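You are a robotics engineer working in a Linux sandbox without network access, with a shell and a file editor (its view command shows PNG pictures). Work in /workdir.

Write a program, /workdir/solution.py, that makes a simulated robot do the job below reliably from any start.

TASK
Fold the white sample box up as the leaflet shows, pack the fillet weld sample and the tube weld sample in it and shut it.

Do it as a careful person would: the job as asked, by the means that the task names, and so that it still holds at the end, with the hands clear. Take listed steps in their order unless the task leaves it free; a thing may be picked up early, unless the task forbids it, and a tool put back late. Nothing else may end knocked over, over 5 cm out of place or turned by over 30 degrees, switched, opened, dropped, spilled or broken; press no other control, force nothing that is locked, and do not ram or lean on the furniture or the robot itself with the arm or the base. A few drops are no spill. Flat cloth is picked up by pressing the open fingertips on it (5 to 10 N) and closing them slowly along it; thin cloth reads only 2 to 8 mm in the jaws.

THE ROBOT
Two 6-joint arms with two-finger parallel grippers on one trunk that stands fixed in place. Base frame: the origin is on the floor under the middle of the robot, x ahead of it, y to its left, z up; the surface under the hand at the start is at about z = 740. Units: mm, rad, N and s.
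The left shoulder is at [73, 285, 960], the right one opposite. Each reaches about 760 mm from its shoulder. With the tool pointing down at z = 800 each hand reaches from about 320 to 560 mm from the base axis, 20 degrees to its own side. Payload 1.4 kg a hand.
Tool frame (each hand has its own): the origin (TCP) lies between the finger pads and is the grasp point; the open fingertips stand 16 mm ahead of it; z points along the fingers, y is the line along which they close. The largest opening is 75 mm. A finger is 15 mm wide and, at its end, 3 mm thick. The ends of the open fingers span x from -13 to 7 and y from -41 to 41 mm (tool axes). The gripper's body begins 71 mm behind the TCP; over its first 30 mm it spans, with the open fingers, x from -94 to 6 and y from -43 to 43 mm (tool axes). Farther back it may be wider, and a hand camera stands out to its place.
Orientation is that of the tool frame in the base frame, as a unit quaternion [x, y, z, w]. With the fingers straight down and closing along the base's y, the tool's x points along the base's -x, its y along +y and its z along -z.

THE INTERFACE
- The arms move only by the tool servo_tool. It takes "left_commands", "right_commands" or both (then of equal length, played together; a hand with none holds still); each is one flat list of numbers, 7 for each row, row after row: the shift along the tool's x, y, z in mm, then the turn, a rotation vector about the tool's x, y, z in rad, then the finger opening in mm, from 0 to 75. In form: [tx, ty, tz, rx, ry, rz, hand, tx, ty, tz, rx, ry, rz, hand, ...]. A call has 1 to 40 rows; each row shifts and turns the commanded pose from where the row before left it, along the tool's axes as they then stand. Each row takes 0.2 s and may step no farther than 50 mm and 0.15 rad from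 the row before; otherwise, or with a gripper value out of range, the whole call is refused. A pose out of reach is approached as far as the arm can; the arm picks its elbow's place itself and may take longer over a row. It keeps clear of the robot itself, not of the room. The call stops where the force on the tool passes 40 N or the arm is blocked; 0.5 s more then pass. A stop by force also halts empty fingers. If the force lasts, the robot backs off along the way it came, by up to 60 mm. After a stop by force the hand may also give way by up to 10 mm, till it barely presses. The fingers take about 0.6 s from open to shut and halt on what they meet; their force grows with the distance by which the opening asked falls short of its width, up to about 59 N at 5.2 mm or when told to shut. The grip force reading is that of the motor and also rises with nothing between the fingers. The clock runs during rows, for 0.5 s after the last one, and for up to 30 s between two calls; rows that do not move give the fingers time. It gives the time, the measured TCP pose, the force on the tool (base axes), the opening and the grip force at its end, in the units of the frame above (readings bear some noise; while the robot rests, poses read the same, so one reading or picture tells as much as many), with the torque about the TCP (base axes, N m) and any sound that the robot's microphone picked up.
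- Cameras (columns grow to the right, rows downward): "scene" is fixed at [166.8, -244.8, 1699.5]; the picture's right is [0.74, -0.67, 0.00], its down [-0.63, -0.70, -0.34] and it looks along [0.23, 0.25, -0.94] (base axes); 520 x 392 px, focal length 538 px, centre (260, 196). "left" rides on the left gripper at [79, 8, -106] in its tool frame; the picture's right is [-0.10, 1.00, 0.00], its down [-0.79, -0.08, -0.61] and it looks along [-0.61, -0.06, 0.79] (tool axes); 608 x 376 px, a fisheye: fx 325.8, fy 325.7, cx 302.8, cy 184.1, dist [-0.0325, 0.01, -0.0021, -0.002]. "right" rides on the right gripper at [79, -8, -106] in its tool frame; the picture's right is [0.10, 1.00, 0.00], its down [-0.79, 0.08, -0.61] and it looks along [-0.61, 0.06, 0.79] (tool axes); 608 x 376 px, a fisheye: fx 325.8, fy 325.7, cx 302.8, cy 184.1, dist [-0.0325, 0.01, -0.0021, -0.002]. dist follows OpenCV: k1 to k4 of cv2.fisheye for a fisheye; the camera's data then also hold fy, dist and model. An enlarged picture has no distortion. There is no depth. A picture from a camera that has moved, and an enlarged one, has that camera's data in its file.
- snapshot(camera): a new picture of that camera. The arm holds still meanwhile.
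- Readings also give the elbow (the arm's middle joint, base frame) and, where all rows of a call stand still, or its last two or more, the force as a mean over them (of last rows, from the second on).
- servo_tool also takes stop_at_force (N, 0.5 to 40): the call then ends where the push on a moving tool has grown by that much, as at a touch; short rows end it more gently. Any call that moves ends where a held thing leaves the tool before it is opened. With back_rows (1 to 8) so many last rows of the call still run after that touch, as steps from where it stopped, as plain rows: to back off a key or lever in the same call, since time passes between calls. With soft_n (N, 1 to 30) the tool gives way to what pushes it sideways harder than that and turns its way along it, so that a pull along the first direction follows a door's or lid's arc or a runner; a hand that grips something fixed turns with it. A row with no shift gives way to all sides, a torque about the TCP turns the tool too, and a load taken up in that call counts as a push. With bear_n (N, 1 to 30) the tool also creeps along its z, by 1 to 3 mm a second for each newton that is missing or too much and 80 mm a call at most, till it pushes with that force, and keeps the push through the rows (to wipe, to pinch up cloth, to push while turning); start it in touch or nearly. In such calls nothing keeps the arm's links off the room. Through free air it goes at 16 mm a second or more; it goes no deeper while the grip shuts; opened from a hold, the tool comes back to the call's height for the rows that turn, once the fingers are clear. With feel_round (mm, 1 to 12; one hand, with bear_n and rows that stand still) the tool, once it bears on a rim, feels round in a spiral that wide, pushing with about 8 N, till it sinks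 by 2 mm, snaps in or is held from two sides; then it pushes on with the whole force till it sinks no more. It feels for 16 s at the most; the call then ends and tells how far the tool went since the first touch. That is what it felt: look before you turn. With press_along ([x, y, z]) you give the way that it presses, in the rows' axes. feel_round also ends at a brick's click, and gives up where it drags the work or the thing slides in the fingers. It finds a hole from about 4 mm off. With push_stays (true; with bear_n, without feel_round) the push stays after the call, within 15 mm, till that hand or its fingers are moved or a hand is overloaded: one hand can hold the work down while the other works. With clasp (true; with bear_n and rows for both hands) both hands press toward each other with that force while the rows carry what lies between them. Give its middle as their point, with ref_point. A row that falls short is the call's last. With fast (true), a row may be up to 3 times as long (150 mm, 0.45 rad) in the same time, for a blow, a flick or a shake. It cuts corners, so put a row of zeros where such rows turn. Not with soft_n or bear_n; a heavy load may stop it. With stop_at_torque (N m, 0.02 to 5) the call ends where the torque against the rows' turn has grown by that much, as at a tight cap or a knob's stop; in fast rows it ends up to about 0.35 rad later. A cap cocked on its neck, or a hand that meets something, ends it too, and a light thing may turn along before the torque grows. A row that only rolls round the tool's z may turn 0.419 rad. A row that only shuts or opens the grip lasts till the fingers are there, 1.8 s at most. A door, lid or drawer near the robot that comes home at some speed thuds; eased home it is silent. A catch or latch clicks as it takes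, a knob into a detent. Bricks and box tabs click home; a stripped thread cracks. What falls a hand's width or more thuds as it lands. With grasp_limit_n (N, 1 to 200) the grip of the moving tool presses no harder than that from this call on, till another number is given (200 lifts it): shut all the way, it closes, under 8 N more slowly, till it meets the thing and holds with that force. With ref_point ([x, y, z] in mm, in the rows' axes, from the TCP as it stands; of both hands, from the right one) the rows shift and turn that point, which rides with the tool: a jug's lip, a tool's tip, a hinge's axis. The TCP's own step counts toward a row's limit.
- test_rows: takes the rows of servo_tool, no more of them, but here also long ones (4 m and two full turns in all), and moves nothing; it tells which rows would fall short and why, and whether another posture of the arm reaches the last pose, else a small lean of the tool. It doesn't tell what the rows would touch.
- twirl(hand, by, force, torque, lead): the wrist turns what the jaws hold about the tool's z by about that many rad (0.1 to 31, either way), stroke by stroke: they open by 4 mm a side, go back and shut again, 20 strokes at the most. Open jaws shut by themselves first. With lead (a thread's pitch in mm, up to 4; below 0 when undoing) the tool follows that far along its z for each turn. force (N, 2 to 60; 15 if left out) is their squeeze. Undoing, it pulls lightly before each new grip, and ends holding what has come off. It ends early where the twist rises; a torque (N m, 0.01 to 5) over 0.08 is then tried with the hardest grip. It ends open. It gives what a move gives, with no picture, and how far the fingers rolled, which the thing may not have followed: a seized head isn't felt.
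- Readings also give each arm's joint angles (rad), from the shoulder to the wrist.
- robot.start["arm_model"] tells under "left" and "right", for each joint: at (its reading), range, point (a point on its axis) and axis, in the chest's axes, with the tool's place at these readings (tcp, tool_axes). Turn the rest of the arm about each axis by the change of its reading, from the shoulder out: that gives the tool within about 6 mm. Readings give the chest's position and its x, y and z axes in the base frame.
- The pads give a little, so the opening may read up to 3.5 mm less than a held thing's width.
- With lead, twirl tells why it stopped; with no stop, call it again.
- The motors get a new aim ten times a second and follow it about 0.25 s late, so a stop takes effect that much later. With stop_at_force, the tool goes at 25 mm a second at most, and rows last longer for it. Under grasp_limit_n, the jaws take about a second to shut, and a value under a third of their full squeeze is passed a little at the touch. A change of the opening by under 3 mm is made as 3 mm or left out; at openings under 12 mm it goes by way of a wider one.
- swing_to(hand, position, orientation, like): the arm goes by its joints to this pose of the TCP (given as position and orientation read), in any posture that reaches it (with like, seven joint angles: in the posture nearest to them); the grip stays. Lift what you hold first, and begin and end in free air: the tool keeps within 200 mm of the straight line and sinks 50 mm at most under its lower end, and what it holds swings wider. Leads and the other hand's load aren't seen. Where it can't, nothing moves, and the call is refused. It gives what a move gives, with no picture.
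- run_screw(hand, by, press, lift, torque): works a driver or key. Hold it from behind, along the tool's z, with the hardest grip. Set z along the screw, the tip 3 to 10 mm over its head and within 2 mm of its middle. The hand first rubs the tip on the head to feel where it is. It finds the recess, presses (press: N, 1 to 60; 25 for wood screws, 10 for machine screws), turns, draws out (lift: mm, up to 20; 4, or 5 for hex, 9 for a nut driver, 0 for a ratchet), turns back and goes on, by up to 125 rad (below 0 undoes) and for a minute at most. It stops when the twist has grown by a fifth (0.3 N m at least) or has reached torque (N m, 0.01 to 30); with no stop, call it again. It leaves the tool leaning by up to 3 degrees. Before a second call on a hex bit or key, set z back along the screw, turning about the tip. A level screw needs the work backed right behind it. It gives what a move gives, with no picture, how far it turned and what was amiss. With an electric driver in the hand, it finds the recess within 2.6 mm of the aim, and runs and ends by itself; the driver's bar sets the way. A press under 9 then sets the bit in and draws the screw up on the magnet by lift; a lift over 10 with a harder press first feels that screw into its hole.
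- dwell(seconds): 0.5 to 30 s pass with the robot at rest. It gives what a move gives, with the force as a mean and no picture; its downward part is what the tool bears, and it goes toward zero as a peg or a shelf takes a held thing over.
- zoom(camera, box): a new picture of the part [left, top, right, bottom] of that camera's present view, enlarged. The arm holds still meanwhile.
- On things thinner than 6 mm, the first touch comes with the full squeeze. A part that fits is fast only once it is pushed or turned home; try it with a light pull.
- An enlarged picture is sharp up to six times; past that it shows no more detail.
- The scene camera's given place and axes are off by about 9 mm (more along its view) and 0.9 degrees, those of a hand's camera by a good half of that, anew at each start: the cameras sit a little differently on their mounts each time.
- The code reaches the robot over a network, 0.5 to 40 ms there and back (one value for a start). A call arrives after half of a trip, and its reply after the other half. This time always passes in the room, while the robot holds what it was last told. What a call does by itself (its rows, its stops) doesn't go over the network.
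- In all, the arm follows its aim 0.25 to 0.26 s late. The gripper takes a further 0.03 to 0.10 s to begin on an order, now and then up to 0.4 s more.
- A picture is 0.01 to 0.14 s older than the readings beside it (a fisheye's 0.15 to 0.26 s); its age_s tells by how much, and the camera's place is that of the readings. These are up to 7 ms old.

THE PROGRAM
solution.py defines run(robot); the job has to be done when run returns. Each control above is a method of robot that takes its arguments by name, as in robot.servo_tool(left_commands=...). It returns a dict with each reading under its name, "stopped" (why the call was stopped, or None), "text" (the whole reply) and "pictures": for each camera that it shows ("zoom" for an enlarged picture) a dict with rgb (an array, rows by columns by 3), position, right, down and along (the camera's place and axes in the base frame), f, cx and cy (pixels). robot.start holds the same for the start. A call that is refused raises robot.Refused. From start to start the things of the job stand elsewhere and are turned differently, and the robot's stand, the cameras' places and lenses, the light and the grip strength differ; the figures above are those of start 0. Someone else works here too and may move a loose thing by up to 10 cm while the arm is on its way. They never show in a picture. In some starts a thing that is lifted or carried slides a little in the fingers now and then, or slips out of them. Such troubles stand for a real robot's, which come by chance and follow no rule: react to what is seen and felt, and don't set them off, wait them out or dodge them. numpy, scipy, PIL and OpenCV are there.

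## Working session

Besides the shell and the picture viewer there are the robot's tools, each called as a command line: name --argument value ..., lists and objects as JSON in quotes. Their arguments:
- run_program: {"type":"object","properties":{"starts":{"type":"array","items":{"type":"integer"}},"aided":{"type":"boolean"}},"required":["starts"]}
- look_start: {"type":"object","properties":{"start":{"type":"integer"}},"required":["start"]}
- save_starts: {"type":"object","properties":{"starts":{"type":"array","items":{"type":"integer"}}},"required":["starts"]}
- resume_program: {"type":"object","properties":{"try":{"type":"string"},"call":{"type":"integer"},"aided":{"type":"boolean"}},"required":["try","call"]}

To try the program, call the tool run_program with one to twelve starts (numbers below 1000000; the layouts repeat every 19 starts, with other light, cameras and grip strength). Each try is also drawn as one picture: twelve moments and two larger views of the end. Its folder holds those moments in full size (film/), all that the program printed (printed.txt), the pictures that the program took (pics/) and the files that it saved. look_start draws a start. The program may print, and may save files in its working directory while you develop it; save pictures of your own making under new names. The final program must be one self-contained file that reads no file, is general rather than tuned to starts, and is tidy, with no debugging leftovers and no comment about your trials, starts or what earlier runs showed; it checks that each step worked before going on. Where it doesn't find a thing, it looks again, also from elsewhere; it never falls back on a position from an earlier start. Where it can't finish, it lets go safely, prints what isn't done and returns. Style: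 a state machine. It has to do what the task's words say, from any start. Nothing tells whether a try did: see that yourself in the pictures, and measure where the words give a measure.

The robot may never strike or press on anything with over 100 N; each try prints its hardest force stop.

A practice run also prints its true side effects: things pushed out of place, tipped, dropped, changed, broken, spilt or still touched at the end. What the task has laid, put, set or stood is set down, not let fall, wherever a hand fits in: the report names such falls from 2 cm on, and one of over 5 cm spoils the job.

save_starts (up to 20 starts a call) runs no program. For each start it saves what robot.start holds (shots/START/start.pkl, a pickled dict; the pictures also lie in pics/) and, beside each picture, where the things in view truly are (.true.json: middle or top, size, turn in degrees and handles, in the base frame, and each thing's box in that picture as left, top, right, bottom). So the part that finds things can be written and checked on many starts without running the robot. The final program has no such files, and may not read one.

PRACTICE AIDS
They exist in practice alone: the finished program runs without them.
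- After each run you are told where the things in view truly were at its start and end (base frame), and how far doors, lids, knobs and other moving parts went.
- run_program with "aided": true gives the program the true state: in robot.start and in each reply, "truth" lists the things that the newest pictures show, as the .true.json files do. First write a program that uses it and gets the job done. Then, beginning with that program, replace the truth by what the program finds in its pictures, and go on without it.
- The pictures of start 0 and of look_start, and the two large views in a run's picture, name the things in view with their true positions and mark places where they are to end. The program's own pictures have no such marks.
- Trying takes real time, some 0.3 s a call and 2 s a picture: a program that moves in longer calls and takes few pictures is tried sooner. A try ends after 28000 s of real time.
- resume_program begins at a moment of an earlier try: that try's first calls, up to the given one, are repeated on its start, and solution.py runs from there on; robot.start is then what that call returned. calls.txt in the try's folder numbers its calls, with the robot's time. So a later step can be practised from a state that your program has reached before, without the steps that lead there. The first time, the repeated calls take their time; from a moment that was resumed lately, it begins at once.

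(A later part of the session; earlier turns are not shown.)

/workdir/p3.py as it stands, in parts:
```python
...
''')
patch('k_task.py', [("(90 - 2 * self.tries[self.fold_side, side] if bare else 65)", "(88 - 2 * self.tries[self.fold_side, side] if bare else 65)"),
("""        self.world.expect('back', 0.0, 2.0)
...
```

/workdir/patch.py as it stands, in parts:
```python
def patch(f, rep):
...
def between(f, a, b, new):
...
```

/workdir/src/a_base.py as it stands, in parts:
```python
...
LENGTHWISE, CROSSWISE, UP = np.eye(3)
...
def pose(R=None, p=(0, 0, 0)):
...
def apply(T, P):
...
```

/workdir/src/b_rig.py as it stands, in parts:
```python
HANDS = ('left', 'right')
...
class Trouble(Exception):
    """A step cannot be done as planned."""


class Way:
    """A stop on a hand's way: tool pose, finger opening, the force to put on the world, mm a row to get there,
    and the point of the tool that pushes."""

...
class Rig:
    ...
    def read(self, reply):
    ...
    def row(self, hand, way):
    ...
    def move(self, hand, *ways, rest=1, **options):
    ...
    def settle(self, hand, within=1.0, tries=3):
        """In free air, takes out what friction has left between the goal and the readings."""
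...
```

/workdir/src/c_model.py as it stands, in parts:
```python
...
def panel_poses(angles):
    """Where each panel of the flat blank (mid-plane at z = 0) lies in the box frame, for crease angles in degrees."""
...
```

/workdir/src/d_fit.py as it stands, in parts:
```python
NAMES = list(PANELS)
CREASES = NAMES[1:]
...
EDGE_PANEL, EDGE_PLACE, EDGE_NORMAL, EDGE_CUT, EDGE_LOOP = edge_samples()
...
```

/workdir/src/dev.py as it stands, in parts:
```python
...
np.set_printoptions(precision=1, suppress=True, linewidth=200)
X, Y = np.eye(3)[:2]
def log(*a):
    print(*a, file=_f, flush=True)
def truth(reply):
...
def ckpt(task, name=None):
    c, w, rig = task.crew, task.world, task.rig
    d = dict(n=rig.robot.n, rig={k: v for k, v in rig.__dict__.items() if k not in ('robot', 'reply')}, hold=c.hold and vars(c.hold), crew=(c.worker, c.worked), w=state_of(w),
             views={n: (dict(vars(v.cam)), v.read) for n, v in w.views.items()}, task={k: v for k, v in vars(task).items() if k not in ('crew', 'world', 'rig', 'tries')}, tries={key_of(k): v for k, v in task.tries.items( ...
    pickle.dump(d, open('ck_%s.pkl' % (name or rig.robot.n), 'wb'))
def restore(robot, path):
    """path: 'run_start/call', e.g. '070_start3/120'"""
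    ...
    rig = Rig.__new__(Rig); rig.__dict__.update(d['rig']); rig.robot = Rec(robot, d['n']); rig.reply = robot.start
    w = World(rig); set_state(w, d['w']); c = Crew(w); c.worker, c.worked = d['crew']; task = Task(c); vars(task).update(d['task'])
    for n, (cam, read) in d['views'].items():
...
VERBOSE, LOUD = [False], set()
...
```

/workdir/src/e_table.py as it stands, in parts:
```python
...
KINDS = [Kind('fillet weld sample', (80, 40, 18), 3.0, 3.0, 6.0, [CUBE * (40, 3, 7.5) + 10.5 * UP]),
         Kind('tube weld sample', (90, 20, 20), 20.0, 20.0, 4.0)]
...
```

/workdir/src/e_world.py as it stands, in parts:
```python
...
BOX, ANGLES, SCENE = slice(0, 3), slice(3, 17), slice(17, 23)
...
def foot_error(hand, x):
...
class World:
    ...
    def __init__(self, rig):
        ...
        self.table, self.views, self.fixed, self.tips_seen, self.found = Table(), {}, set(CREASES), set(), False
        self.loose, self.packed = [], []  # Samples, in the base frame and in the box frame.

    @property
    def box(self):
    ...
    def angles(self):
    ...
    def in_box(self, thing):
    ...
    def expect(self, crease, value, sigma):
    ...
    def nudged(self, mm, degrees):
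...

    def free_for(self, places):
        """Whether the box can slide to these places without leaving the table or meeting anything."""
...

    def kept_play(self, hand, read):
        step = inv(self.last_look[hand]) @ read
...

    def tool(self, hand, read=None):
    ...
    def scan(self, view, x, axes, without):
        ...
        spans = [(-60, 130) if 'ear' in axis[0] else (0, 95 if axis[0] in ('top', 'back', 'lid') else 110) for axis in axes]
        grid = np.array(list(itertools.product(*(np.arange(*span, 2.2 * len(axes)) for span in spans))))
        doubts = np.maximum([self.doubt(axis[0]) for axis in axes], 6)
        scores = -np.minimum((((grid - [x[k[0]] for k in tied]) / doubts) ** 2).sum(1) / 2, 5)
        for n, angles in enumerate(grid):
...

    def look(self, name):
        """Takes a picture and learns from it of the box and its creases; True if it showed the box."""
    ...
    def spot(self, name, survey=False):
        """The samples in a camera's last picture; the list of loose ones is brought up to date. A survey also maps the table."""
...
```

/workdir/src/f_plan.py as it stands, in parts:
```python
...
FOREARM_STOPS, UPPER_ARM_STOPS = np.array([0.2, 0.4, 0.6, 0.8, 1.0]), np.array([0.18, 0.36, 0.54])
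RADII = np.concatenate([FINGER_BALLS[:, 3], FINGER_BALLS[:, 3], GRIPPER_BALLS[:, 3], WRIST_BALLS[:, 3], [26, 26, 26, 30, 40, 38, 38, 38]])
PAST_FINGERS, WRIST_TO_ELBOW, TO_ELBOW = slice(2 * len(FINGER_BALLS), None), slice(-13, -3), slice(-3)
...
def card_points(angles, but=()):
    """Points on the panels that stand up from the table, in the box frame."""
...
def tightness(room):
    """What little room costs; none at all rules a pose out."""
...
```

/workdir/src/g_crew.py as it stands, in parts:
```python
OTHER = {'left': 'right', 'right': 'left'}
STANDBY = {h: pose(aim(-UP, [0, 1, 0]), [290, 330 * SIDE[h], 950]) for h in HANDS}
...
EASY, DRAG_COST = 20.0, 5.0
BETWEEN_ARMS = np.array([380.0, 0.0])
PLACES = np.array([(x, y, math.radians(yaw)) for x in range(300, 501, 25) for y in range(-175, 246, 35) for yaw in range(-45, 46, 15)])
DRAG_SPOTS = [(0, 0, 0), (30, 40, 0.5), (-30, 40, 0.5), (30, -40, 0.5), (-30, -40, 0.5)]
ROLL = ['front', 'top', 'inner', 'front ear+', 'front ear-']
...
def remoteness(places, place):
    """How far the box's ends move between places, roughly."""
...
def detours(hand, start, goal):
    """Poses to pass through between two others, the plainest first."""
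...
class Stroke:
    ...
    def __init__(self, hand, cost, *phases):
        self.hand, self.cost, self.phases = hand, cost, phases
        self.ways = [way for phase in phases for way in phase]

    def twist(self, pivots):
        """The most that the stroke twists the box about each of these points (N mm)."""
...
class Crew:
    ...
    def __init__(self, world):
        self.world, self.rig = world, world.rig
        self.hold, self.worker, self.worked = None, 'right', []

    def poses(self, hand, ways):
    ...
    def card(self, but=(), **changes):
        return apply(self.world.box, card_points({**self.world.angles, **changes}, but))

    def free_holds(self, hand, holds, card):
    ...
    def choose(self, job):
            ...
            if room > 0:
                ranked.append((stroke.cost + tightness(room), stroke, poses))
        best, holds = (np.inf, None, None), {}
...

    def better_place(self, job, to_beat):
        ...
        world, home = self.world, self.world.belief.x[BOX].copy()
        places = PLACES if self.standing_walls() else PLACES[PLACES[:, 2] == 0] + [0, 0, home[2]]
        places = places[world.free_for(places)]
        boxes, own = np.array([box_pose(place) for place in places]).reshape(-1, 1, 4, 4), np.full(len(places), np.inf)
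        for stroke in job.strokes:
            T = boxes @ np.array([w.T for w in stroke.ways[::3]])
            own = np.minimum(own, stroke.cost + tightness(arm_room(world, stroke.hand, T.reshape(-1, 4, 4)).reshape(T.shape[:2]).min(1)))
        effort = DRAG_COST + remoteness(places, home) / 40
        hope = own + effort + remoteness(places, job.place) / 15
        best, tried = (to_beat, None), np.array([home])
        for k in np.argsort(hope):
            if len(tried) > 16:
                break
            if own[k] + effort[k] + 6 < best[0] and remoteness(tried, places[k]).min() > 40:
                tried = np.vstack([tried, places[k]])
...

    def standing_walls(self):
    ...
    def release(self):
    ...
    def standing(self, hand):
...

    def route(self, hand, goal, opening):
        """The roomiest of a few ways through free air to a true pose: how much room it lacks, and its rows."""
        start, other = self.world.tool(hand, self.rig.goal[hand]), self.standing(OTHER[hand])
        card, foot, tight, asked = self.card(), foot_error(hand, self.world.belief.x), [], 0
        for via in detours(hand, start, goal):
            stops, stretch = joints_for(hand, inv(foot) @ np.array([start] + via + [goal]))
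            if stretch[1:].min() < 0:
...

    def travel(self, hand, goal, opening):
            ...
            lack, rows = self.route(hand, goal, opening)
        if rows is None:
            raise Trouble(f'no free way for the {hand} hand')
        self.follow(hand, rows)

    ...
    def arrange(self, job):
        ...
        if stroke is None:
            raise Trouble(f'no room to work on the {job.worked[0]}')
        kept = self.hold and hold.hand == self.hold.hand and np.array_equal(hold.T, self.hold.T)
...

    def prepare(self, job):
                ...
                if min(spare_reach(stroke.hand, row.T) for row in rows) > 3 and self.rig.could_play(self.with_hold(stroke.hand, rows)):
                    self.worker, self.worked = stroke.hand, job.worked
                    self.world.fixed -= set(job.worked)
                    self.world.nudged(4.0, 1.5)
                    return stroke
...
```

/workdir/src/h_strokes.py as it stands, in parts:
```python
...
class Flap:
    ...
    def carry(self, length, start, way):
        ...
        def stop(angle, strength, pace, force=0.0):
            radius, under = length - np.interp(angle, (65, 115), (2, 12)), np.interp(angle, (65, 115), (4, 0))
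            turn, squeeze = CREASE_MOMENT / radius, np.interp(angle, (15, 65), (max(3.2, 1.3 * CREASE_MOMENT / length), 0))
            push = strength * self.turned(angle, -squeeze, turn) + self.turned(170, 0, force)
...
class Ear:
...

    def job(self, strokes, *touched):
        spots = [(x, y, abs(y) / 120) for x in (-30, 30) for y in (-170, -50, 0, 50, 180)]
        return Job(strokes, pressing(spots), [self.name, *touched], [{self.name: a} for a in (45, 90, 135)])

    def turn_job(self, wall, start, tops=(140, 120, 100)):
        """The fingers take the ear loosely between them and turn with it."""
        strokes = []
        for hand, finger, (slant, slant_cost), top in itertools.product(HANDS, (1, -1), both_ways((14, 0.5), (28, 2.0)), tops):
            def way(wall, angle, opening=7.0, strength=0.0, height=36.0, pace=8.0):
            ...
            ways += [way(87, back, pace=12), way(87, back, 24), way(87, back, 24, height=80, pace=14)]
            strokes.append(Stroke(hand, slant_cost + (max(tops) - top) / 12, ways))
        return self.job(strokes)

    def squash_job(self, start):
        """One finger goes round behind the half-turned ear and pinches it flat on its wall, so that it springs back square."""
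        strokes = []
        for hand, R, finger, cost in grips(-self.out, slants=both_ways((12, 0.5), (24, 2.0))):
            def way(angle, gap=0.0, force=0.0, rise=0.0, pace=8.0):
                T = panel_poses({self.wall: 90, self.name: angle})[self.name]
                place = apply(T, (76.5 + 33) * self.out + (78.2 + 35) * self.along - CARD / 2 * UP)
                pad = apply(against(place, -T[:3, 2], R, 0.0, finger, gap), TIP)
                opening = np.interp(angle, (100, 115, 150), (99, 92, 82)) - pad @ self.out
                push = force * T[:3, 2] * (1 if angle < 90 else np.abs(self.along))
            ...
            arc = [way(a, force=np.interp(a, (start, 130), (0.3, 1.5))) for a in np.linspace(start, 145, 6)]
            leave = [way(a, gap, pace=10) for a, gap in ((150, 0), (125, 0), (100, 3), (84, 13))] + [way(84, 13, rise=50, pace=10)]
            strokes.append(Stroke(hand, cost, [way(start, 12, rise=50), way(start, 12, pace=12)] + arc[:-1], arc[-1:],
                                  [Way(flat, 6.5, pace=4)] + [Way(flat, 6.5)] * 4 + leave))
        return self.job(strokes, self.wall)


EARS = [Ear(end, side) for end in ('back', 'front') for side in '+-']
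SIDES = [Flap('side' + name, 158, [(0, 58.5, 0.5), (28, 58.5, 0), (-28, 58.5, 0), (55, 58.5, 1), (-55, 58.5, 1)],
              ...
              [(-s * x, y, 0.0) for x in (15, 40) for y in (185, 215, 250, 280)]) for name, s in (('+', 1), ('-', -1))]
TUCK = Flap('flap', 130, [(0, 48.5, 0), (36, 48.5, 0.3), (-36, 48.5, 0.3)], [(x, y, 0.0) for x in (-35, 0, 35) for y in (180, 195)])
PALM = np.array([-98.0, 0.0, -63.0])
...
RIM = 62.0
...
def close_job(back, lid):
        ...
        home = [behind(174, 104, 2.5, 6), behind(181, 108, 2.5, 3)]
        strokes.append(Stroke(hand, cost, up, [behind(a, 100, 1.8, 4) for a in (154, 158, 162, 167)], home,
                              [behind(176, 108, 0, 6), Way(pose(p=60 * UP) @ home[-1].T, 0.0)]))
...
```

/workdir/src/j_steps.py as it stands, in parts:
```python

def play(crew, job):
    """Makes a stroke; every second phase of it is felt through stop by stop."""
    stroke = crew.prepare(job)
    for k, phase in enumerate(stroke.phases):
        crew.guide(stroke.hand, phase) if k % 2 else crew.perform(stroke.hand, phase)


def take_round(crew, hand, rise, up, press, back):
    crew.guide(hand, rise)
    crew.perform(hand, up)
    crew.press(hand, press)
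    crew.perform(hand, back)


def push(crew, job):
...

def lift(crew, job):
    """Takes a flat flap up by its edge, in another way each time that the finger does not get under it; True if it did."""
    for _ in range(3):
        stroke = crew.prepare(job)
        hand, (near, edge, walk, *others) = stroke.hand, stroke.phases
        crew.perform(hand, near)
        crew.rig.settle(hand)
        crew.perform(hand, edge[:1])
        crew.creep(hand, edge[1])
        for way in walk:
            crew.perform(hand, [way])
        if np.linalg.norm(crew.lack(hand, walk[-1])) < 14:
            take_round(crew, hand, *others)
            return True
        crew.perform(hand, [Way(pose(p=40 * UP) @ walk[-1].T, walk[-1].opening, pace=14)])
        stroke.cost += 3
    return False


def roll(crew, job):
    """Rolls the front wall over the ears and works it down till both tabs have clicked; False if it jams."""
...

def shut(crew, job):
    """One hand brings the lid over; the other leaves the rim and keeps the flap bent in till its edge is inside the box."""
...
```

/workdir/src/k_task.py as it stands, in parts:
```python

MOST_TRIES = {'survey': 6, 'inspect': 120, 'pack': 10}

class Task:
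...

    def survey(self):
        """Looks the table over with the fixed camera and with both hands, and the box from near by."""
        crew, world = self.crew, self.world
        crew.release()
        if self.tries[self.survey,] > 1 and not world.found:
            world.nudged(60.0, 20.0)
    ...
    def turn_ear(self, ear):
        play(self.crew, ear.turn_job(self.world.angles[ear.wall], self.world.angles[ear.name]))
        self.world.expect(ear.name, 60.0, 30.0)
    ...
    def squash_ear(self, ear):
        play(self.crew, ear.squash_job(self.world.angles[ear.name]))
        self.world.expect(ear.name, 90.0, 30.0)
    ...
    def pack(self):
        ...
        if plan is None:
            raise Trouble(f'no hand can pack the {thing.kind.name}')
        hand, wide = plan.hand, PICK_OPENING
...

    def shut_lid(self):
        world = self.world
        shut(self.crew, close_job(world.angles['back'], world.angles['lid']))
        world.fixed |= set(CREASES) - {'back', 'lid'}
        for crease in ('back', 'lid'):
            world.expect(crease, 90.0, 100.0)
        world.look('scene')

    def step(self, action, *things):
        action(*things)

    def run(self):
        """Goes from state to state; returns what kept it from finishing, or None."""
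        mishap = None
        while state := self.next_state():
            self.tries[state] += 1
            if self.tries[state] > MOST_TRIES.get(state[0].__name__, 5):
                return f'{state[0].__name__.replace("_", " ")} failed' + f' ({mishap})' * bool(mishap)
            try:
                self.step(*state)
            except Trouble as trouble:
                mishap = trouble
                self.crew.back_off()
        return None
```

```bash
cd /workdir && cat > p1.py <<'EOF'
from patch import *
patch('src/h_strokes.py', [
("np.interp(angle, (15, 65), (max(3.2, 1.3 * CREASE_MOMENT / length), 0))", "np.interp(angle, (24, 65), (max(3.2, 1.65 * CREASE_MOMENT / length), 0))"),
("""    def job(self, strokes, *touched):
        spots = [(x, y, abs(y) / 120) for x in (-30, 30) for y in (-170, -50, 0, 50, 180)]
""", """    def job(self, strokes, angles, *touched):
        spots = [(x, y, abs(y) / 120) for x in (-30, 30) for y in (-170, -50, 0, 50, 180) if y > -80 or angles['front'] < 10]
"""),
("""    def turn_job(self, wall, start, tops=(140, 120, 100)):
        \"\"\"The fingers take the ear loosely between them and turn with it.\"\"\"
        strokes = []
""", """    def turn_job(self, angles, tops=(140, 120, 100)):
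        \"\"\"The fingers take the ear loosely between them and turn with it.\"\"\"
        strokes, wall, start = [], angles[self.wall], angles[self.name]
"""),
("""            strokes.append(Stroke(hand, slant_cost + (max(tops) - top) / 12, ways))
        return self.job(strokes)
""", """            strokes.append(Stroke(hand, slant_cost + (max(tops) - top) / 12, ways))
        return self.job(strokes, angles)
"""),
("""    def squash_job(self, start):
        \"\"\"One finger goes round behind the half-turned ear and pinches it flat on its wall, so that it springs back square.\"\"\"
        strokes = []
        for hand, R, finger, cost in grips(-self.out, slants=both_ways((12, 0.5), (24, 2.0))):
""", """    def squash_job(self, angles):
        \"\"\"One finger goes round behind the half-turned ear and pinches it flat on its wall, so that it springs back square.

        The finger's leading edge must not hang far over the ear, or it wedges on the ear's top.\"\"\"
        strokes, start = [], angles[self.name]
        for hand, R, finger, cost in grips(-self.out, slants=both_ways((12, 0.5), (24, 2.0))):
            overhang = math.degrees(math.asin(R[:, 2] @ self.along)) + 25 * (R[:, 0] @ self.along > 0)
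            if overhang > 30:
                continue

"""),
("""            def way(angle, gap=0.0, force=0.0, rise=0.0, pace=8.0):
                T = panel_poses({self.wall: 90, self.name: angle})[self.name]""", """            def way(angle, gap=0.0, force=0.0, rise=0.0, pace=8.0, wider=0.0):
                T = panel_poses({self.wall: 90, self.name: angle})[self.name]"""),
("opening = np.interp(angle, (100, 115, 150), (99, 92, 82)) - pad @ self.out", "opening = min(75.0, np.interp(angle, (100, 115, 150), (99, 92, 82)) + wider - pad @ self.out)"),
("""            leave = [way(a, gap, pace=10) for a, gap in ((150, 0), (125, 0), (100, 3), (84, 13))] + [way(84, 13, rise=50, pace=10)]
            strokes.append(Stroke(hand, cost, [way(start, 12, rise=50), way(start, 12, pace=12)] + arc[:-1], arc[-1:],
                                  [Way(flat, 6.5, pace=4)] + [Way(flat, 6.5)] * 4 + leave))
        return self.job(strokes, self.wall)
""", """            leave = [way(a, gap, pace=10) for a, gap in ((150, 0), (125, 0), (100, 3))] + [way(84, 13, 0, rise, 10, 16) for rise in (0, 50)]
            strokes.append(Stroke(hand, cost + max(overhang - 13, 0) / 2, [way(start, 12, rise=50), way(start, 12, pace=12)] + arc[:2], arc[2:],
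                                  [Way(flat, 6.5, pace=4)] + [Way(flat, 6.5)] * 4 + leave))
        return self.job(strokes, angles, self.wall)
"""),
("TUCK = Flap('flap', 130,", "TUCK = Flap('flap', 140,"),
("for a in (154, 158, 162, 167)]", "for a in (154, 158, 163, 170)]"),
])
between('src/j_steps.py', 'def lift(', 'def roll(', '''def lift(crew, job):
    """Takes a flat flap up by its edge; False if the finger did not get under it."""
    stroke = crew.prepare(job)
    hand, (near, edge, walk, *others) = stroke.hand, stroke.phases
    crew.perform(hand, near)
    crew.rig.settle(hand)
    crew.perform(hand, edge[:1])
    crew.creep(hand, edge[1])
    for way in walk:
        crew.perform(hand, [way])
    under = np.linalg.norm(crew.lack(hand, walk[-1])) < 16
    if under:
        take_round(crew, hand, *others)
    else:
        crew.perform(hand, [Way(pose(p=40 * UP) @ walk[-1].T, walk[-1].opening, pace=14)])
    return under


''')
s = open('src/j_steps.py').read()
s = s[:s.index('def shut(')] + '''def tuck(crew, hand, down, hold, force):
    """Lowers the lid while the hand that held the rim bends the flap in; True if the flap's edge has passed the rim."""
    crew.guide(hand, down[:1], within=4)
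    crew.perform(hold.hand, [tucking(hold, -80, 90, 1.0), tucking(hold, -61, 89, force)], rest=3)
    for way, (y, z) in zip(down[1:], ((-61, 79), (-63, 70), (-69, 69))):
        crew.together({hand: way, hold.hand: tucking(hold, y, z, force, 4)})
    inside = crew.lack(hand, down[-1])[2] > -9
    if not inside:
        crew.perform(hand, down[:1])
    crew.perform(hold.hand, [tucking(hold, -95, 76), tucking(hold, -108, 94, pace=10)])
    return inside


def shut(crew, job):
    """One hand brings the lid over and presses it home once the other has tucked the flap in."""
    stroke = crew.prepare(job)
    hand, (up, down, home, leave), hold = stroke.hand, stroke.phases, crew.hold
    crew.perform(hand, up)
    crew.hold = None
    crew.rig.move(hold.hand, Way(hold.anchor, 0.0))
    crew.perform(hold.hand, [tucking(hold, -78, 72, pace=4), tucking(hold, -108, 94, pace=10)])
    inside = any(tuck(crew, hand, down, hold, force) for force in (2.8, 3.8, 4.8))
    crew.perform(hold.hand, [tucking(hold, -115, 120, pace=20)])
    if inside:
        crew.guide(hand, home, within=3)
    crew.perform(hand, leave if inside else up[::-1][:5])
    crew.withdraw(hand)
    crew.withdraw(hold.hand)
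    crew.worker = hold.hand
'''
open('src/j_steps.py', 'w').write(s)
patch('src/f_plan.py', [("[26, 26, 26, 30, 40, 38, 38, 38]", "[33, 33, 33, 35, 42, 38, 38, 38]")])
EOF
python3 p1.py; cat patch.py; cat src/d_fit.py | sed -n 1,235p
```

```text
def patch(f, rep):
    s=open('/workdir/src/'+f).read()
    for a,b in rep:
        assert a in s, (f, a)
        s=s.replace(a,b)
    open('/workdir/src/'+f,'w').write(s)
def between(f, a, b, new):
    s=open('/workdir/src/'+f).read(); i=s.index(a); j=s.index(b,i) if b else len(s)
    open('/workdir/src/'+f,'w').write(s[:i]+new+s[j:])


NAMES = list(PANELS)
CREASES = NAMES[1:]
SLOTS = [[(s * 24.0, -77.0), (s * 24.0, -72.4), (s * 60.8, -72.4), (s * 60.8, -77.0)] for s in (1, -1)]
TABS = [(-59.0, -26.0), (26.0, 59.0)]
PLATFORM = np.array([[-100.0, -450.0, 823.0], [164.0, 450.0, 865.0]])
WOOD_TONE = -0.56
CUBE = np.array(list(itertools.product((-1.0, 1.0), repeat=3)))


def anticlockwise(points):
    p = np.array(points, float)
    area = np.sum(p[:, 0] * np.roll(p[:, 1], -1) - p[:, 1] * np.roll(p[:, 0], -1))
    return p if area > 0 else p[::-1]


def half_planes(outline):
    side = np.roll(outline, -1, 0) - outline
    normal = np.column_stack([-side[:, 1], side[:, 0]]) / np.linalg.norm(side, axis=1)[:, None]
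    return normal.T, np.sum(outline * normal, 1)


OUTLINES = [anticlockwise(PANELS[n][3]) for n in NAMES]
BOUNDS = [half_planes(outline) for outline in OUTLINES]


def depth_inside(bounds, xy):
    """How far points lie inside a convex outline (below zero: outside)."""
    return (xy @ bounds[0] - bounds[1]).min(-1)


def edge_samples(spacing=3.5):
    """Points along the panels' outlines and the slots: panel, place, outward normal, whether the card is cut there, and loop."""
    loops = list(enumerate(OUTLINES)) + [(0, anticlockwise(s)[::-1]) for s in SLOTS]
    samples = []
    for number, (k, loop) in enumerate(loops):
        for a, b in zip(loop, np.roll(loop, -1, 0)):
            length = np.linalg.norm(b - a)
            count = max(1, int(length / spacing))
            out = np.array([b[1] - a[1], a[0] - b[0]]) / length
            for p in a + np.outer((np.arange(count) + 0.5) / count, b - a):
                cut = not any(depth_inside(bounds, p + 0.6 * out) > 0 for j, bounds in enumerate(BOUNDS) if j != k)
                tab = NAMES[k] == 'inner' and out[1] < -0.9 and any(lo < p[0] < hi for lo, hi in TABS)
                samples.append((k, p + 2.5 * tab * out, out, cut, number))
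    return map(np.array, zip(*samples))


EDGE_PANEL, EDGE_PLACE, EDGE_NORMAL, EDGE_CUT, EDGE_LOOP = edge_samples()


def moved_by(crease, name):
    while name is not None and name != crease:
        name = PANELS[name][0]
    return name == crease


MOVED = np.array([[moved_by(c, n) for n in NAMES] for c in CREASES])


def hidden_by_panels(eye, points, own, poses):
    hidden = np.zeros(len(points), bool)
    for k, T in enumerate(poses):
        e, p = (eye - T[:3, 3]) @ T[:3, :3], (points - T[:3, 3]) @ T[:3, :3]
        crossing = (e[2] * p[:, 2] < 0) & (np.abs(p[:, 2]) > 0.3) & (own != k)
        if crossing.any():
            s = e[2] / (e[2] - p[crossing, 2])
            hidden[crossing] |= depth_inside(BOUNDS[k], e[:2] + s[:, None] * (p[crossing, :2] - e[:2])) > -1.5
    return hidden


def gripper_hulls(opening):
    """Convex pieces that cover the fingers and the body, in the tool frame."""
    pieces = []
    for s in (1, -1):
        rings = [(16, -13, 7, 3.5), (-8, -24, 7, 9), (-62, -75, 7, 33)]
        corners = [[(x, s * (opening / 2 + y), z) for x in (lo, hi) for y in (0, thick)] for z, lo, hi, thick in rings]
        pieces += [corners[0] + corners[1], corners[1] + corners[2]]
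    reach = max(45, opening / 2 + 36)
    pieces.append([(x, y, z) for x in (-94, 7) for y in (-reach, reach) for z in (-64, -100)])
    return [np.array(p, float) for p in pieces]


def arm_hulls(hand, tool, opening):
    """Convex pieces that cover a whole arm, in the base frame."""
    lens = np.array([85.0, 8.0 * SIDE[hand], -112.0])
    pieces = gripper_hulls(opening) + [CUBE * (40, 40, 50) + (-CRANK, 0, -140), CUBE * 18 + lens,
                                       np.vstack([CUBE * 7 + lens, CUBE * 7 + (-10, 0, -125)])]
    points = joint_axes(hand, tool)[0]
    links = [np.vstack([points[i] + CUBE * r, points[i + 1] + CUBE * r]) for i, r in ((0, 50), (1, 42), (2, 38), (3, 45))]
    return [apply(tool, p) for p in pieces] + links


def trunk_hulls():
    """The platform, in short pieces that stay convex in a fisheye."""
    half = (PLATFORM[1] - PLATFORM[0]) / [2, 12, 2]
    return [CUBE * half + PLATFORM.mean(0) + (0, half[1] * k, 0) for k in range(-5, 6, 2)]


def hull_mask(cam, hulls, margin=0):
    """Pixels covered by convex pieces given in the camera's frame."""
    mask = np.zeros(cam.size[::-1], np.uint8)
    for P in hulls:
        i, j = np.triu_indices(len(P), 1)
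        dense = np.concatenate([P[i] + s * (P[j] - P[i]) for s in (0, 0.25, 0.5, 0.75, 1)])
        dense = dense[dense[:, 2] > 5]
        if len(dense) > 2:
            uv = np.clip(cam.pixels(dense), -4000, 4000)
            cv2.fillConvexPoly(mask, cv2.convexHull(np.round(uv).astype(np.int32)), 1)
    return cv2.dilate(mask, np.ones((2 * margin + 1,) * 2, np.uint8)) > 0


def sample(image, uv):
    uv = np.asarray(uv, np.float32)
    flat = uv.reshape(-1, 2)
    grid = np.concatenate([flat, np.zeros((256 - len(flat) % 256, 2), np.float32)]).reshape(-1, 256, 2)
    out = cv2.remap(image, grid[..., 0], grid[..., 1], cv2.INTER_LINEAR, borderMode=cv2.BORDER_REPLICATE)
    return out.reshape(-1, *image.shape[2:])[:len(flat)].reshape(uv.shape[:-1] + image.shape[2:])


class View:
    """A picture made ready for fitting; read is the tool's pose by the readings, for a hand's camera.

    Pale is how much bluer than the table's wood a pixel is: card is, in shadow too, and its cut edges are not."""

    def __init__(self, name, cam, read=None):
        self.name, self.cam, self.read = name, cam, read
        red, green, blue = np.log(cv2.GaussianBlur(cam.rgb.astype(np.float32), (0, 0), 1.0) + 6).transpose(2, 0, 1)
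        brownish = np.abs(green - red - 0.38 * (blue - red)) < 0.08
        woody = brownish & (red > math.log(45)) & (np.abs(blue - red - WOOD_TONE) < 0.2)
        tone, bright = (np.median(image[woody]) for image in (blue - red, red)) if woody.sum() > 500 else (WOOD_TONE, math.log(120))
        self.pale, self.light = blue - red - np.float32(tone), red - np.float32(bright)
        self.wood = brownish & (np.abs(self.pale + 0.05) < 0.2)
        self.usable = None


def box_pose(x):
    return pose(rot([0, 0, x[2]]), [x[0], x[1], TABLE])


class Edges:
    """The box's edges that should show in a view from C: those before the table, and cut faces before other card."""

    def __init__(self, view, C, state):
        self.view, self.eye, self.box = view, C[:3, 3], box_pose(state)
        self.poses = self.box @ np.array(list(panel_poses(dict(zip(CREASES, state[3:]))).values()))
        face = np.sign(dot(self.eye - self.poses[:, :3, 3], self.poses[:, :3, 2]))[EDGE_PANEL]
        M = self.poses[EDGE_PANEL]
        P = dot(M[:, :3, :3], np.column_stack([EDGE_PLACE, CARD / 2 * face])[:, None]) + M[:, :3, 3]
        Q = (P - self.eye) @ C[:3, :3]
        uv = view.cam.pixels(Q)
        self.card = np.zeros_like(view.usable)
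        for k in range(len(NAMES)):
            if Q[EDGE_LOOP == k, 2].max() > 10:
                cv2.fillPoly(self.card, [np.clip(uv[EDGE_LOOP == k] * 4, -16000, 16000).astype(np.int32)], 1.0, shift=2)
        index = np.flatnonzero((Q[:, 2] > 10) & (sample(view.usable, uv) > 0.99) & (EDGE_CUT | (face < 0)))
        Q, uv, M = Q[index], uv[index], M[index]
        D = np.stack([view.cam.pixels(Q + 0.1 * C[k, :3]) - uv for k in range(3)], -1) / 0.1
        out = dot(M[:, :3, :2], EDGE_NORMAL[index, None])
        along = dot(D, cross(M[:, :3, 2], out)[:, None])
        length = np.linalg.norm(along, axis=1)
        normal = np.column_stack([along[:, 1], -along[:, 0]]) / np.maximum(length, 1e-9)[:, None]
        normal *= np.sign(dot(normal, dot(D, out[:, None])))[:, None]
        slope = np.einsum('ni,nij->nj', normal, D)
        cut_width = np.maximum(-CARD * face[index] * dot(slope, M[:, :3, 2]), 0) * EDGE_CUT[index]
        beyond = uv + cut_width[:, None] * normal
        backed = sample(self.card, beyond + 3 * normal) > 0.5
        weight = np.minimum(1.0, length) * np.where(backed, np.clip(cut_width / 1.5 - 0.5, 0, 1), sample(self.card, uv - 3 * normal))
        uv[backed] = beyond[backed]
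        keep = np.flatnonzero(weight > 0.1)
        keep = keep[~hidden_by_panels(self.eye, P[index[keep]], EDGE_PANEL[index[keep]], self.poses)]
        self.panel, self.points = EDGE_PANEL[index[keep]], P[index[keep]]
        self.uv, self.normal, self.slope, self.weight = uv[keep], normal[keep], slope[keep], weight[keep]
        self.sign, self.shaded = np.where(backed[keep], -1.0, 1.0), M[keep, 2, 2] * face[index[keep]] < 0.5

    def by_camera(self):
        """How the edges shift across themselves in the picture with a twist of the camera."""
        return -np.column_stack([self.slope, cross(self.points - self.eye, self.slope)])

    def by_box(self):
        """How they shift with the box's place and its creases."""
        columns = [self.slope[:, 0], self.slope[:, 1], cross(self.points - self.box[:3, 3], self.slope)[:, 2]]
        for moved, name, T in zip(MOVED, CREASES, self.poses[1:]):
            point, axis = PANELS[name][1:3]
            lever = cross(T[:3, :2] @ axis, self.points - apply(T, [*point, 0.0]))
            columns.append(dot(lever, self.slope) * moved[self.panel] * math.pi / 180)
        return np.column_stack(columns)

    def nearest(self, reach):
        """For each edge, how far off a step of its kind is found, and how surely."""
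        line = self.uv[:, None] + np.arange(-reach - 2.5, reach + 3)[:, None] * self.normal[:, None]
        pale, light, usable = (sample(image, line) for image in (self.view.pale, self.view.light, self.view.usable))
        drop = self.sign[:, None] * (pale[:, :-3] - pale[:, 3:]) + 0.25 * self.shaded[:, None] * np.maximum(light[:, 3:] - light[:, :-3], 0)
        drop *= usable[:, :-3] * usable[:, 3:] > 0.99
        offsets, mid = np.arange(-reach, reach + 1), drop[:, 1:-1]
        peak = (mid >= drop[:, :-2]) & (mid > drop[:, 2:])
        merit = peak * np.clip(mid / 0.1 - 0.5, 0, 1.5) * np.exp(-0.5 * (offsets / (0.7 * reach)) ** 2)
        best, n = merit.argmax(1), np.arange(len(merit))
        a, b, c = drop[n, best], drop[n, best + 1], drop[n, best + 2]
        found = merit[n, best] > 0
        return offsets[best] + 0.5 * (a - c) / np.minimum(a - 2 * b + c, -1e-6) * found, np.clip(b / 0.08 - 0.6, 0, 1) * found

    def hits(self, within):
        shift, strength = self.nearest(math.ceil(2 * within))
        return self.weight * strength * np.exp(-0.5 * (shift / within) ** 2)


def best_places(view, C, evidence, faces, near, reach, turns, cell, band, flanks=(), blots=()):
    """For each turn, where on the table round near a thing's faces best cover the evidence, with a band free of it round them.

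    Flanks under the faces and blots over them count neither way. Gives (score, x, y, turn), the best first."""
    eye, places = C[:3, 3], []

    def shadow(points, turn):
        P = apply(box_pose((*near, turn)), points)
        return (eye[:2] + (P[:, :2] - eye[:2]) * (eye[2] - TABLE) / np.maximum(eye[2] - P[:, 2:], 40) - near) / cell

    def filled(pieces, turn):
        mask = np.zeros((2 * radius + 1,) * 2, np.float32)
        for points in pieces:
            cv2.fillConvexPoly(mask, cv2.convexHull(((shadow(points, turn) + radius) * 16).astype(np.int32)), 1.0, shift=4)
        return mask

    radius = int(min(max(np.abs(shadow(np.vstack(faces), turn)).max() for turn in turns), 420 / cell) + band / cell + 1)
    steps = np.arange(-radius - int(reach / cell), radius + int(reach / cell) + 1) * cell
    Q = apply(inv(C), np.stack([*np.meshgrid(near[0] + steps, near[1] + steps), np.full((len(steps),) * 2, TABLE)], -1))
    ground = sample((evidence * view.usable).astype(np.float32), view.cam.pixels(Q)) * (Q[..., 2] > 10)
    for turn in turns:
        shape, body = filled(faces, turn) * (1 - filled(blots, turn)), filled([*faces, *flanks, *blots], turn)
        ring = cv2.dilate(body, np.ones((2 * round(band / cell) + 1,) * 2)) - body
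        template = (shape / shape.sum() - ring / ring.sum()) / 2
        scores = cv2.GaussianBlur(cv2.matchTemplate(ground, template, cv2.TM_CCORR), (0, 0), 1.5)
        _, score, _, at = cv2.minMaxLoc(scores)
        places.append((score, *(near + steps[np.array(at) + radius]), turn))
    return sorted(places, reverse=True)Traceback (most recent call last):
  File "/workdir/p1.py", line 2, in <module>
    patch('src/h_strokes.py', [
    ~~~~~^^^^^^^^^^^^^^^^^^^^^^
    ("np.interp(angle, (15, 65), (max(3.2, 1.3 * CREASE_MOMENT / length), 0))", "np.interp(angle, (24, 65), (max(3.2, 1.65 * CREASE_MOMENT / length), 0))"),
    ^^^^^^^^^^^^^^^^^^^^^^^^^^^^^^^^^^^^^^^^^^^^^^^^^^^^^^^^^^^^^^^^^^^^^^^^^^^^^^^^^^^^^^^^^^^^^^^^^^^^^^^^^^^^^^^^^^^^^^^^^^^^^^^^^^^^^^^^^^^^^^^^^^^^^^^^
    ...<46 lines>...
    ("for a in (154, 158, 162, 167)]", "for a in (154, 158, 163, 170)]"),
    ^^^^^^^^^^^^^^^^^^^^^^^^^^^^^^^^^^^^^^^^^^^^^^^^^^^^^^^^^^^^^^^^^^^^^
    ])
    ^^
  File "/workdir/patch.py", line 2, in patch
    s=open('/workdir/src/'+f).read()
      ~~~~^^^^^^^^^^^^^^^^^^^
FileNotFoundError: [Errno 2] No such file or directory: '/workdir/src/src/h_strokes.py'
```

```bash
cd /workdir && sed -i "s#patch('src/#patch('#; s#between('src/#between('#" p1.py && python3 p1.py && cat > p2.py <<'EOF'
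from patch import *
patch('j_steps.py', [
("""    crew.perform(hand, leave if inside else up[::-1][:5])
    crew.withdraw(hand)
    crew.withdraw(hold.hand)
    crew.worker = hold.hand
""", """    crew.perform(hand, leave if inside else up[::-1][:5])
    return inside
"""),
('''"""One hand brings the lid over and presses it home once the other has tucked the flap in."""''', '''"""One hand brings the lid over and presses it home once the other has tucked the flap in; False if the flap stays out."""'''),
('''def play(crew, job):
    """Makes a stroke; every second phase of it is felt through stop by stop."""
    stroke = crew.prepare(job)
    for k, phase in enumerate(stroke.phases):
        crew.guide(stroke.hand, phase) if k % 2 else crew.perform(stroke.hand, phase)
''', '''def play(crew, job):
    stroke = crew.prepare(job)
    crew.perform(stroke.hand, stroke.ways)


def squash(crew, job):
    """Pinches an ear on its wall, unless the finger sticks on the way round it."""
    stroke = crew.prepare(job)
    hand, (near, arc, pinch, leave) = stroke.hand, stroke.phases
    crew.perform(hand, near)
    if np.linalg.norm(crew.guide(hand, arc, within=9, most=3)[:2]) < 16:
        crew.perform(hand, pinch)
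    crew.perform(hand, leave)
'''),
])
patch('h_strokes.py', [("[Way(flat, 6.5, pace=4)] + [Way(flat, 6.5)] * 4 + leave))", "[Way(flat, 6.5, pace=4)] + [Way(flat, 6.5)] * 4, leave))")])
patch('b_rig.py', [('''    """A step cannot be done as planned."""
''', '''    """A step cannot be done as planned."""


class NoRoom(Trouble):
    """The arms cannot get at a step as things lie."""
''')])
between('e_world.py', '    def free_for(', '    def kept_play(', '''    def slide_cost(self, places):
        """What it costs to slide the box to these places close by other things; infinite where it would meet one or leave the table."""
        home, frames = self.belief.x[BOX], panel_poses(self.angles)
        outline = np.vstack([apply(frames[NAMES[k]], [*p, 0.0]) for k, p in zip(EDGE_PANEL[::4], EDGE_PLACE[::4])])
        way = home + np.linspace(0, 1, 6)[:, None, None] * (places - home)
        turned = (outline[:, 0] + 1j * outline[:, 1]) * np.exp(1j * way[..., 2:])
        points = way[..., None, :2] + np.stack([turned.real, turned.imag], -1)
        gap = self.table.gap(points, np.vstack([np.zeros((0, 3))] + [thing.points() for thing in self.loose])).min(-1)
        depth = self.table.depth(points[..., EDGE_PANEL[::4] == 0, :]).min(-1)
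        free = (gap.min(0) >= np.minimum(gap[0], 14)) & (depth.min(0) >= np.minimum(depth[0], 20)) & (depth[-1] > 0)
        return np.where(free, np.maximum(34 - gap[1:].min(0), 0) ** 2 / 50, np.inf)

''')
patch('e_world.py', [
("""        grid = np.array(list(itertools.product(*(np.arange(*span, 2.2 * len(axes)) for span in spans))))
""", """        grid = np.array(list(itertools.product(*(np.arange(*span, 2.2 * len(axes)) for span in spans))))
        grid = grid[grid.sum(1) < 150] if self.gaping and axes[0] == ('back',) else grid
"""),
("""        self.loose, self.packed = [], []  # Samples, in the base frame and in the box frame.
""", """        self.loose, self.packed = [], []  # Samples, in the base frame and in the box frame.
        self.gaping = False  # The samples were seen in a box whose outline looks shut.
"""),
])
patch('g_crew.py', [
("""PLACES = np.array([(x, y, math.radians(yaw)) for x in range(300, 501, 25) for y in range(-175, 246, 35) for yaw in range(-45, 46, 15)])
""", """PLACES = np.array([(x, y, math.radians(yaw)) for x in range(300, 501, 25) for y in range(-175, 246, 35) for yaw in range(-60, 61, 15)])
STEPS = np.array([(x, y, math.radians(yaw)) for x in range(-60, 61, 15) for y in range(-60, 61, 20) for yaw in (-8, 0, 8)])
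"""),
("""        self.hold, self.worker, self.worked = None, 'right', []
""", """        self.hold, self.worker, self.worked, self.made = None, 'right', [], collections.Counter()
"""),
("""        self.ways = [way for phase in phases for way in phase]
""", """        self.ways = [way for phase in phases for way in phase]
        self.style = (hand, *np.round(self.ways[0].T[:3, :3].ravel(), 1))
"""),
("""        return apply(self.world.box, card_points({**self.world.angles, **changes}, but))
""", """        \"\"\"Points on the standing panels and on what is packed.\"\"\"
        world = self.world
        return apply(world.box, np.vstack([card_points({**world.angles, **changes}, but)] + [thing.points() for thing in world.packed]))

    def price(self, job, stroke):
        \"\"\"A stroke's cost; one that was made before gives way to others.\"\"\"
        return stroke.cost + 3 * self.made[job.worked[0], stroke.style]
"""),
("ranked.append((stroke.cost + tightness(room), stroke, poses))", "ranked.append((self.price(job, stroke) + tightness(room), stroke, poses))"),
("""        places = PLACES if self.standing_walls() else PLACES[PLACES[:, 2] == 0] + [0, 0, home[2]]
        places = places[world.free_for(places)]
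""", """        if self.standing_walls():
            places = np.vstack([PLACES, home + STEPS])
        else:
            places = np.vstack([PLACES[PLACES[:, 2] == 0] + [0, 0, home[2]], home + STEPS[STEPS[:, 2] == 0]])
        effort = DRAG_COST + remoteness(places, home) / 40 + world.slide_cost(places)
        places, effort = places[np.isfinite(effort)], effort[np.isfinite(effort)]
"""),
("own = np.minimum(own, stroke.cost + tightness(", "own = np.minimum(own, self.price(job, stroke) + tightness("),
("""        effort = DRAG_COST + remoteness(places, home) / 40
        hope =""", """        hope ="""),
("""            if own[k] + effort[k] + 6 < best[0] and remoteness(tried, places[k]).min() > 40:""",
 """            if own[k] + effort[k] + 6 < best[0] and remoteness(tried, places[k]).min() > 35:"""),
("""            if len(tried) > 16:
""", """            if len(tried) > (12 if best[0] < 35 else 30):
"""),
("""    def route(self, hand, goal, opening):
        \"\"\"The roomiest of a few ways through free air to a true pose: how much room it lacks, and its rows.\"\"\"
        start, other = self.world.tool(hand, self.rig.goal[hand]), self.standing(OTHER[hand])
        card, foot, tight, asked = self.card(), foot_error(hand, self.world.belief.x), [], 0
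""", """    def route(self, hand, goal, opening, escape=False):
        \"\"\"The roomiest of a few ways through free air to a true pose: how much room it lacks, and its rows.

        An escape pays no heed to the card round the hand.\"\"\"
        start, other = self.world.tool(hand, self.rig.goal[hand]), self.standing(OTHER[hand])
        card, foot, tight, asked = self.card()[:0 if escape else None], foot_error(hand, self.world.belief.x), [], 0
"""),
("""        for via in detours(hand, start, goal):
            stops,""", """        for via in itertools.islice(detours(hand, start, goal), 3 * escape, None):
            stops,"""),
("""        if rows is None:
            raise Trouble(f'no free way for the {hand} hand')
""", """        if rows is None and goal is STANDBY[hand]:
            rows = self.route(hand, goal, opening, escape=True)[1]
        if rows is None:
            raise Trouble(f'no free way for the {hand} hand')
"""),
("raise Trouble(f'no room to work on the {job.worked[0]}')", "raise NoRoom(f'no room to work on the {job.worked[0]}')"),
("""                    self.worker, self.worked = stroke.hand, job.worked
""", """                    self.worker, self.worked = stroke.hand, job.worked
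                    self.made[job.worked[0], stroke.style] += 1
"""),
])
between('k_task.py', 'MOST_TRIES', '    def survey(self)', '''MOST_TRIES = collections.defaultdict(lambda: 6, survey=7, inspect=150, pack=10)
MOST_MISHAPS = 5  # In a row.


class Task:
    """The state machine: each state is a method, and the next one follows from what was last seen."""

    def __init__(self, crew):
        self.crew, self.world, self.rig = crew, crew.world, crew.rig
        self.tries, self.put_off = collections.Counter(), set()
        self.locked, self.checked = False, False

    def next_state(self):
        if not self.world.found:
            return self.survey,
        if self.world.unclear:
            return self.inspect,
        due = self.due()
        return next((state for state in due if state not in self.put_off), (self.survey,)) if due else None

    def due(self):
        """The states that could come next, in the leaflet's order."""
        world, angles = self.world, self.world.angles
        turned = angles['back'] + angles['lid']
        if turned > 172:
            return [] if self.checked else [(self.check_lid,)]
        if turned > 30:
            return [(self.shut_lid,)]
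        if sides := self.sides_due():
            return sides
        ears = self.ears_due()
        if not self.locked:
            return ears + self.front_due() * all(state[1] in BACK_EARS for state in ears)
        if len(world.packed) < len(KINDS):
            return ears + [(self.pack,) if world.loose else (self.survey,)]
        flaps = [(self.fold, flap) for flap, least in ((WINGS[0], 84), (WINGS[1], 84), (TUCK, 66))
                 if angles[flap.crease] < least - 2 * self.tries[self.fold, flap]]
        return ears + flaps or [(self.raise_lid,) if lid_corner(angles)[2] < 22 else (self.shut_lid,)]

    def sides_due(self):
        angles, states = self.world.angles, []
        for side in SIDES:
            bare = max(angles[ear] for ear in side.panels[1:]) < 20
            if angles[side.crease] < (88 - 2 * self.tries[self.fold_side, side] if bare else 65):
                states.append((self.fold_side, side))
        return states

    def ears_due(self):
        angles, states = self.world.angles, []
        for ear in BACK_EARS + FRONT_EARS * (not self.locked):
            if angles[ear.name] < 42:
                states.append((self.turn_ear, ear))
            elif angles[ear.name] < 87 - self.tries[self.squash_ear, ear]:
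                states.append((self.squash_ear, ear))
        return states

    def front_due(self):
        angles = self.world.angles
        if angles['front'] < 15:
            return [(self.fold, FRONT)]
        return [(self.nudge, side) for side in SIDES if angles[side.crease] < 83
                and self.tries[self.nudge, side] <= self.tries[self.roll_front,]] + [(self.roll_front,)]

''')
patch('k_task.py', [
("ear.turn_job(self.world.angles[ear.wall], self.world.angles[ear.name])", "ear.turn_job(self.world.angles)"),
("play(self.crew, ear.squash_job(self.world.angles[ear.name]))", "squash(self.crew, ear.squash_job(self.world.angles))"),
("""        crew.release()
        if self.tries[self.survey,] > 1""", """        crew.release()
        if self.tries[self.survey,] > 1"""),
("raise Trouble(f'no hand can pack", "raise NoRoom(f'no hand can pack"),
])
between('k_task.py', '    def shut_lid(self)', None, '''    def shut_lid(self):
        crew, world = self.crew, self.world
        world.gaping = False
        inside = shut(crew, close_job(world.angles['back'], world.angles['lid']))
        world.fixed |= set(CREASES) - {'back', 'lid'}
        world.nudged(10.0, 3.0)
        for crease in ('back', 'lid'):
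            world.expect(crease, 90.0 if inside else 50.0, 100.0)
        for hand in (crew.worker, OTHER[crew.worker]):
            crew.withdraw(hand)
        world.look('scene')

    def check_lid(self):
        """Looks down on the box from two places: an open one has much the same outline, but shows the samples."""
        crew, world, clear = self.crew, self.world, 0
        crew.worker = min(HANDS, key=lambda hand: np.linalg.norm(world.box[:3, 3] - STANDBY[hand][:3, 3]))
        for fits in crew.looks(crew.worker, apply(world.box, RIM * UP), here=False):
            if any(world.in_box(thing) for thing in world.spot(crew.worker)):
                world.gaping = True
                for crease in ('back', 'lid'):
                    world.expect(crease, 20.0, 100.0)
                break
            if (clear := clear + fits) == 2:
                break
        self.checked = clear > 0 and not world.gaping and world.angles['back'] + world.angles['lid'] > 172

    def step(self, action, *things):
        action(*things)

    def run(self):
        """Goes from state to state; returns what kept it from finishing, or None."""
        mishaps = []
        while state := self.next_state():
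            name = state[0].__name__
            self.tries[state] += 1
            if self.tries[state] > MOST_TRIES[name] or len(mishaps) > MOST_MISHAPS:
                return f'{name.replace("_", " ")} failed' + ''.join(f' ({mishap})' for mishap in mishaps[-1:])
            try:
                self.step(*state)
                if name != 'inspect':
                    mishaps, self.put_off = [], set()
            except NoRoom as trouble:
                mishaps.append(trouble)
                self.tries[state] -= 1
                self.put_off.add(state)
            except (Trouble, self.rig.robot.Refused) as trouble:
                mishaps.append(trouble)
                self.crew.back_off()
        return None
''')
patch('h_strokes.py', [("EARS = [Ear(end, side) for end in ('back', 'front') for side in '+-']", "BACK_EARS, FRONT_EARS = ([Ear(end, side) for side in '+-'] for end in ('back', 'front'))")])
patch('dev.py', [("X, Y = np.eye(3)[:2]\n", "X, Y = np.eye(3)[:2]\nEARS = BACK_EARS + FRONT_EARS\n"),
 ("crew=(c.worker, c.worked), w=", "crew=(c.worker, c.worked), made=c.made, w="),
 ("if k not in ('crew', 'world', 'rig', 'tries')}", "if k not in ('crew', 'world', 'rig', 'tries', 'put_off')}"),
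 ("c.worker, c.worked = d['crew'];", "c.worker, c.worked = d['crew']; c.made.update(d.get('made', {}));"),
])
EOF
python3 p2.py; cat > exp21.py <<'EOF'

def run(robot):
    task, c, w, rig = restore(robot, '082_start0/704')
    w.expect('flap', 74, 1); w.expect('back ear-', 90, 1)
    LOUD.add('shut_lid')
    why = task.run()
    c.retire()
    log('END t%d cpu%d' % (rig.robot.t, _time.process_time()), why, angles(rig.reply, True))
EOF
./mk.sh exp21.py
```

```text
(no output)
```

resume_program --try "runs/082_start0" --call 704 --aided true

```text
start 0: the program ran to its end; ended at 1482 s after 36 calls; force stops 0; side effects: none; picture: runs/086_start0/film.png
truly, at the start (base frame, mm): white sample box middle [299.0, 5.0, 741.0], turned 30.0 degrees; fillet weld sample middle [330.0, -248.0, 749.0], turned 37.0 degrees; white sample box inside top [298.0, 6.0, 743.0], turned 30.0 degrees; tube weld sample middle [493.0, -227.0, 751.0], turned -8.0 degrees; white sample box back wall middle [244.0, 101.0, 741.0], turned to -0.0 degrees (shut 90.0, open 0.0); white sample box left side middle [207.0, -48.0, 741.0], turned to -0.0 degrees (shut 90.0, open 0.0); white sample box right side middle [390.0, 57.0, 741.0], turned to -0.0 degrees (shut 90.0, open 0.0); white sample box left back ear middle [154.0, 46.0, 741.0], turned to 0.0 degrees (shut 90.0, open 0.0); white sample box front wall middle [354.0, -92.0, 741.0], turned to -0.0 degrees (shut 90.0, open 0.0); white sample box right back ear middle [337.0, 150.0, 741.0], turned to 0.0 degrees (shut 90.0, open 0.0); white sample box left front ear middle [261.0, -141.0, 741.0], turned to -0.0 degrees (shut 90.0, open 0.0); white sample box wall top middle [370.0, -120.0, 741.0],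 turned to -0.0 degrees (shut 90.0, open 0.0); white sample box right front ear middle [444.0, -36.0, 741.0], turned to -0.0 degrees (shut 90.0, open 0.0); white sample box lid middle [191.0, 192.0, 741.0], turned to -0.0 degrees (shut 90.0, open 0.0); white sample box inner wall middle [386.0, -147.0, 741.0], turned to -0.0 degrees (shut 90.0, open 0.0); white sample box left lid wing middle [108.0, 148.0, 741.0], turned to 0.0 degrees (shut 90.0, open 0.0)
truly, at the end (base frame, mm): white sample box middle [445.0, -103.0, 741.0], turned 16.0 degrees; tube weld sample middle [471.0, -74.0, 754.0], turned 106.0 degrees; white sample box wall top middle [466.0, -178.0, 800.0], turned to 82.7 degrees (shut 90.0, open 0.0); white sample box left side middle [371.0, -123.0, 771.0], turned to 89.4 degrees (shut 90.0, open 0.0); white sample box left lid wing middle [374.0, -118.0, 776.0], turned to 89.3 degrees (shut 90.0, open 0.0); white sample box front wall middle [467.0, -181.0, 771.0], turned to 89.6 degrees (shut 90.0, open 0.0); white sample box inner wall middle [465.0, -175.0, 772.0], turned to 96.6 degrees (shut 90.0, open 0.0); white sample box lid flap middle [464.0, -170.0, 774.0], turned to 87.1 degrees (shut 90.0, open 0.0); large ball finial middle [346.0, 570.0, 766.0], turned -90.0 degrees; white sample box lid middle [443.0, -96.0, 799.0], turned to 92.7 degrees (shut 90.0, open 0.0); small ball finial middle [416.0, 570.0, 760.0], turned -90.0 degrees; white sample box right front ear middle [512.0, -165.0, 771.0], turned to 89.6 degrees (shut 90.0, open 0.0); white sample box left back ear middle [378.0, -40.0, 771.0], turned to 89.7 degrees (shut 90.0, open 0.0); large ball finial middle [346.0, 640.0, 766.0], turned -90.0 degrees; white sample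 box right lid wing middle [514.0, -79.0, 776.0], turned to 89.6 degrees (shut 90.0, open 0.0); white sample box back wall middle [423.0, -23.0, 771.0], turned to 87.9 degrees (shut 90.0, open 0.0)
truly, parts that move: white sample box back wall turns from 90 (shut) to 0 (open) degrees: -0 at the start, -0 to 90.5 on the way, 87.9 at the end; white sample box left side turns from 90 (shut) to 0 (open) degrees: -0 at the start, -0 to 89.4 on the way, 89.4 at the end; white sample box right side turns from 90 (shut) to 0 (open) degrees: -0 at the start, -0 to 89.4 on the way, 89.4 at the end; white sample box left back ear turns from 90 (shut) to 0 (open) degrees: 0 at the start, 0 to 98.9 on the way, 89.7 at the end; white sample box front wall turns from 90 (shut) to 0 (open) degrees: -0 at the start, -0 to 90.4 on the way, 89.6 at the end; white sample box right back ear turns from 90 (shut) to 0 (open) degrees: 0 at the start, 0 to 90.2 on the way, 89.6 at the end; white sample box left front ear turns from 90 (shut) to 0 (open) degrees: -0 at the start, -0 to 90 on the way, 90 at the end; white sample box wall top turns from 90 (shut) to 0 (open) degrees: -0 at the start, -0 to 82.7 on the way, 82.7 at the end
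```

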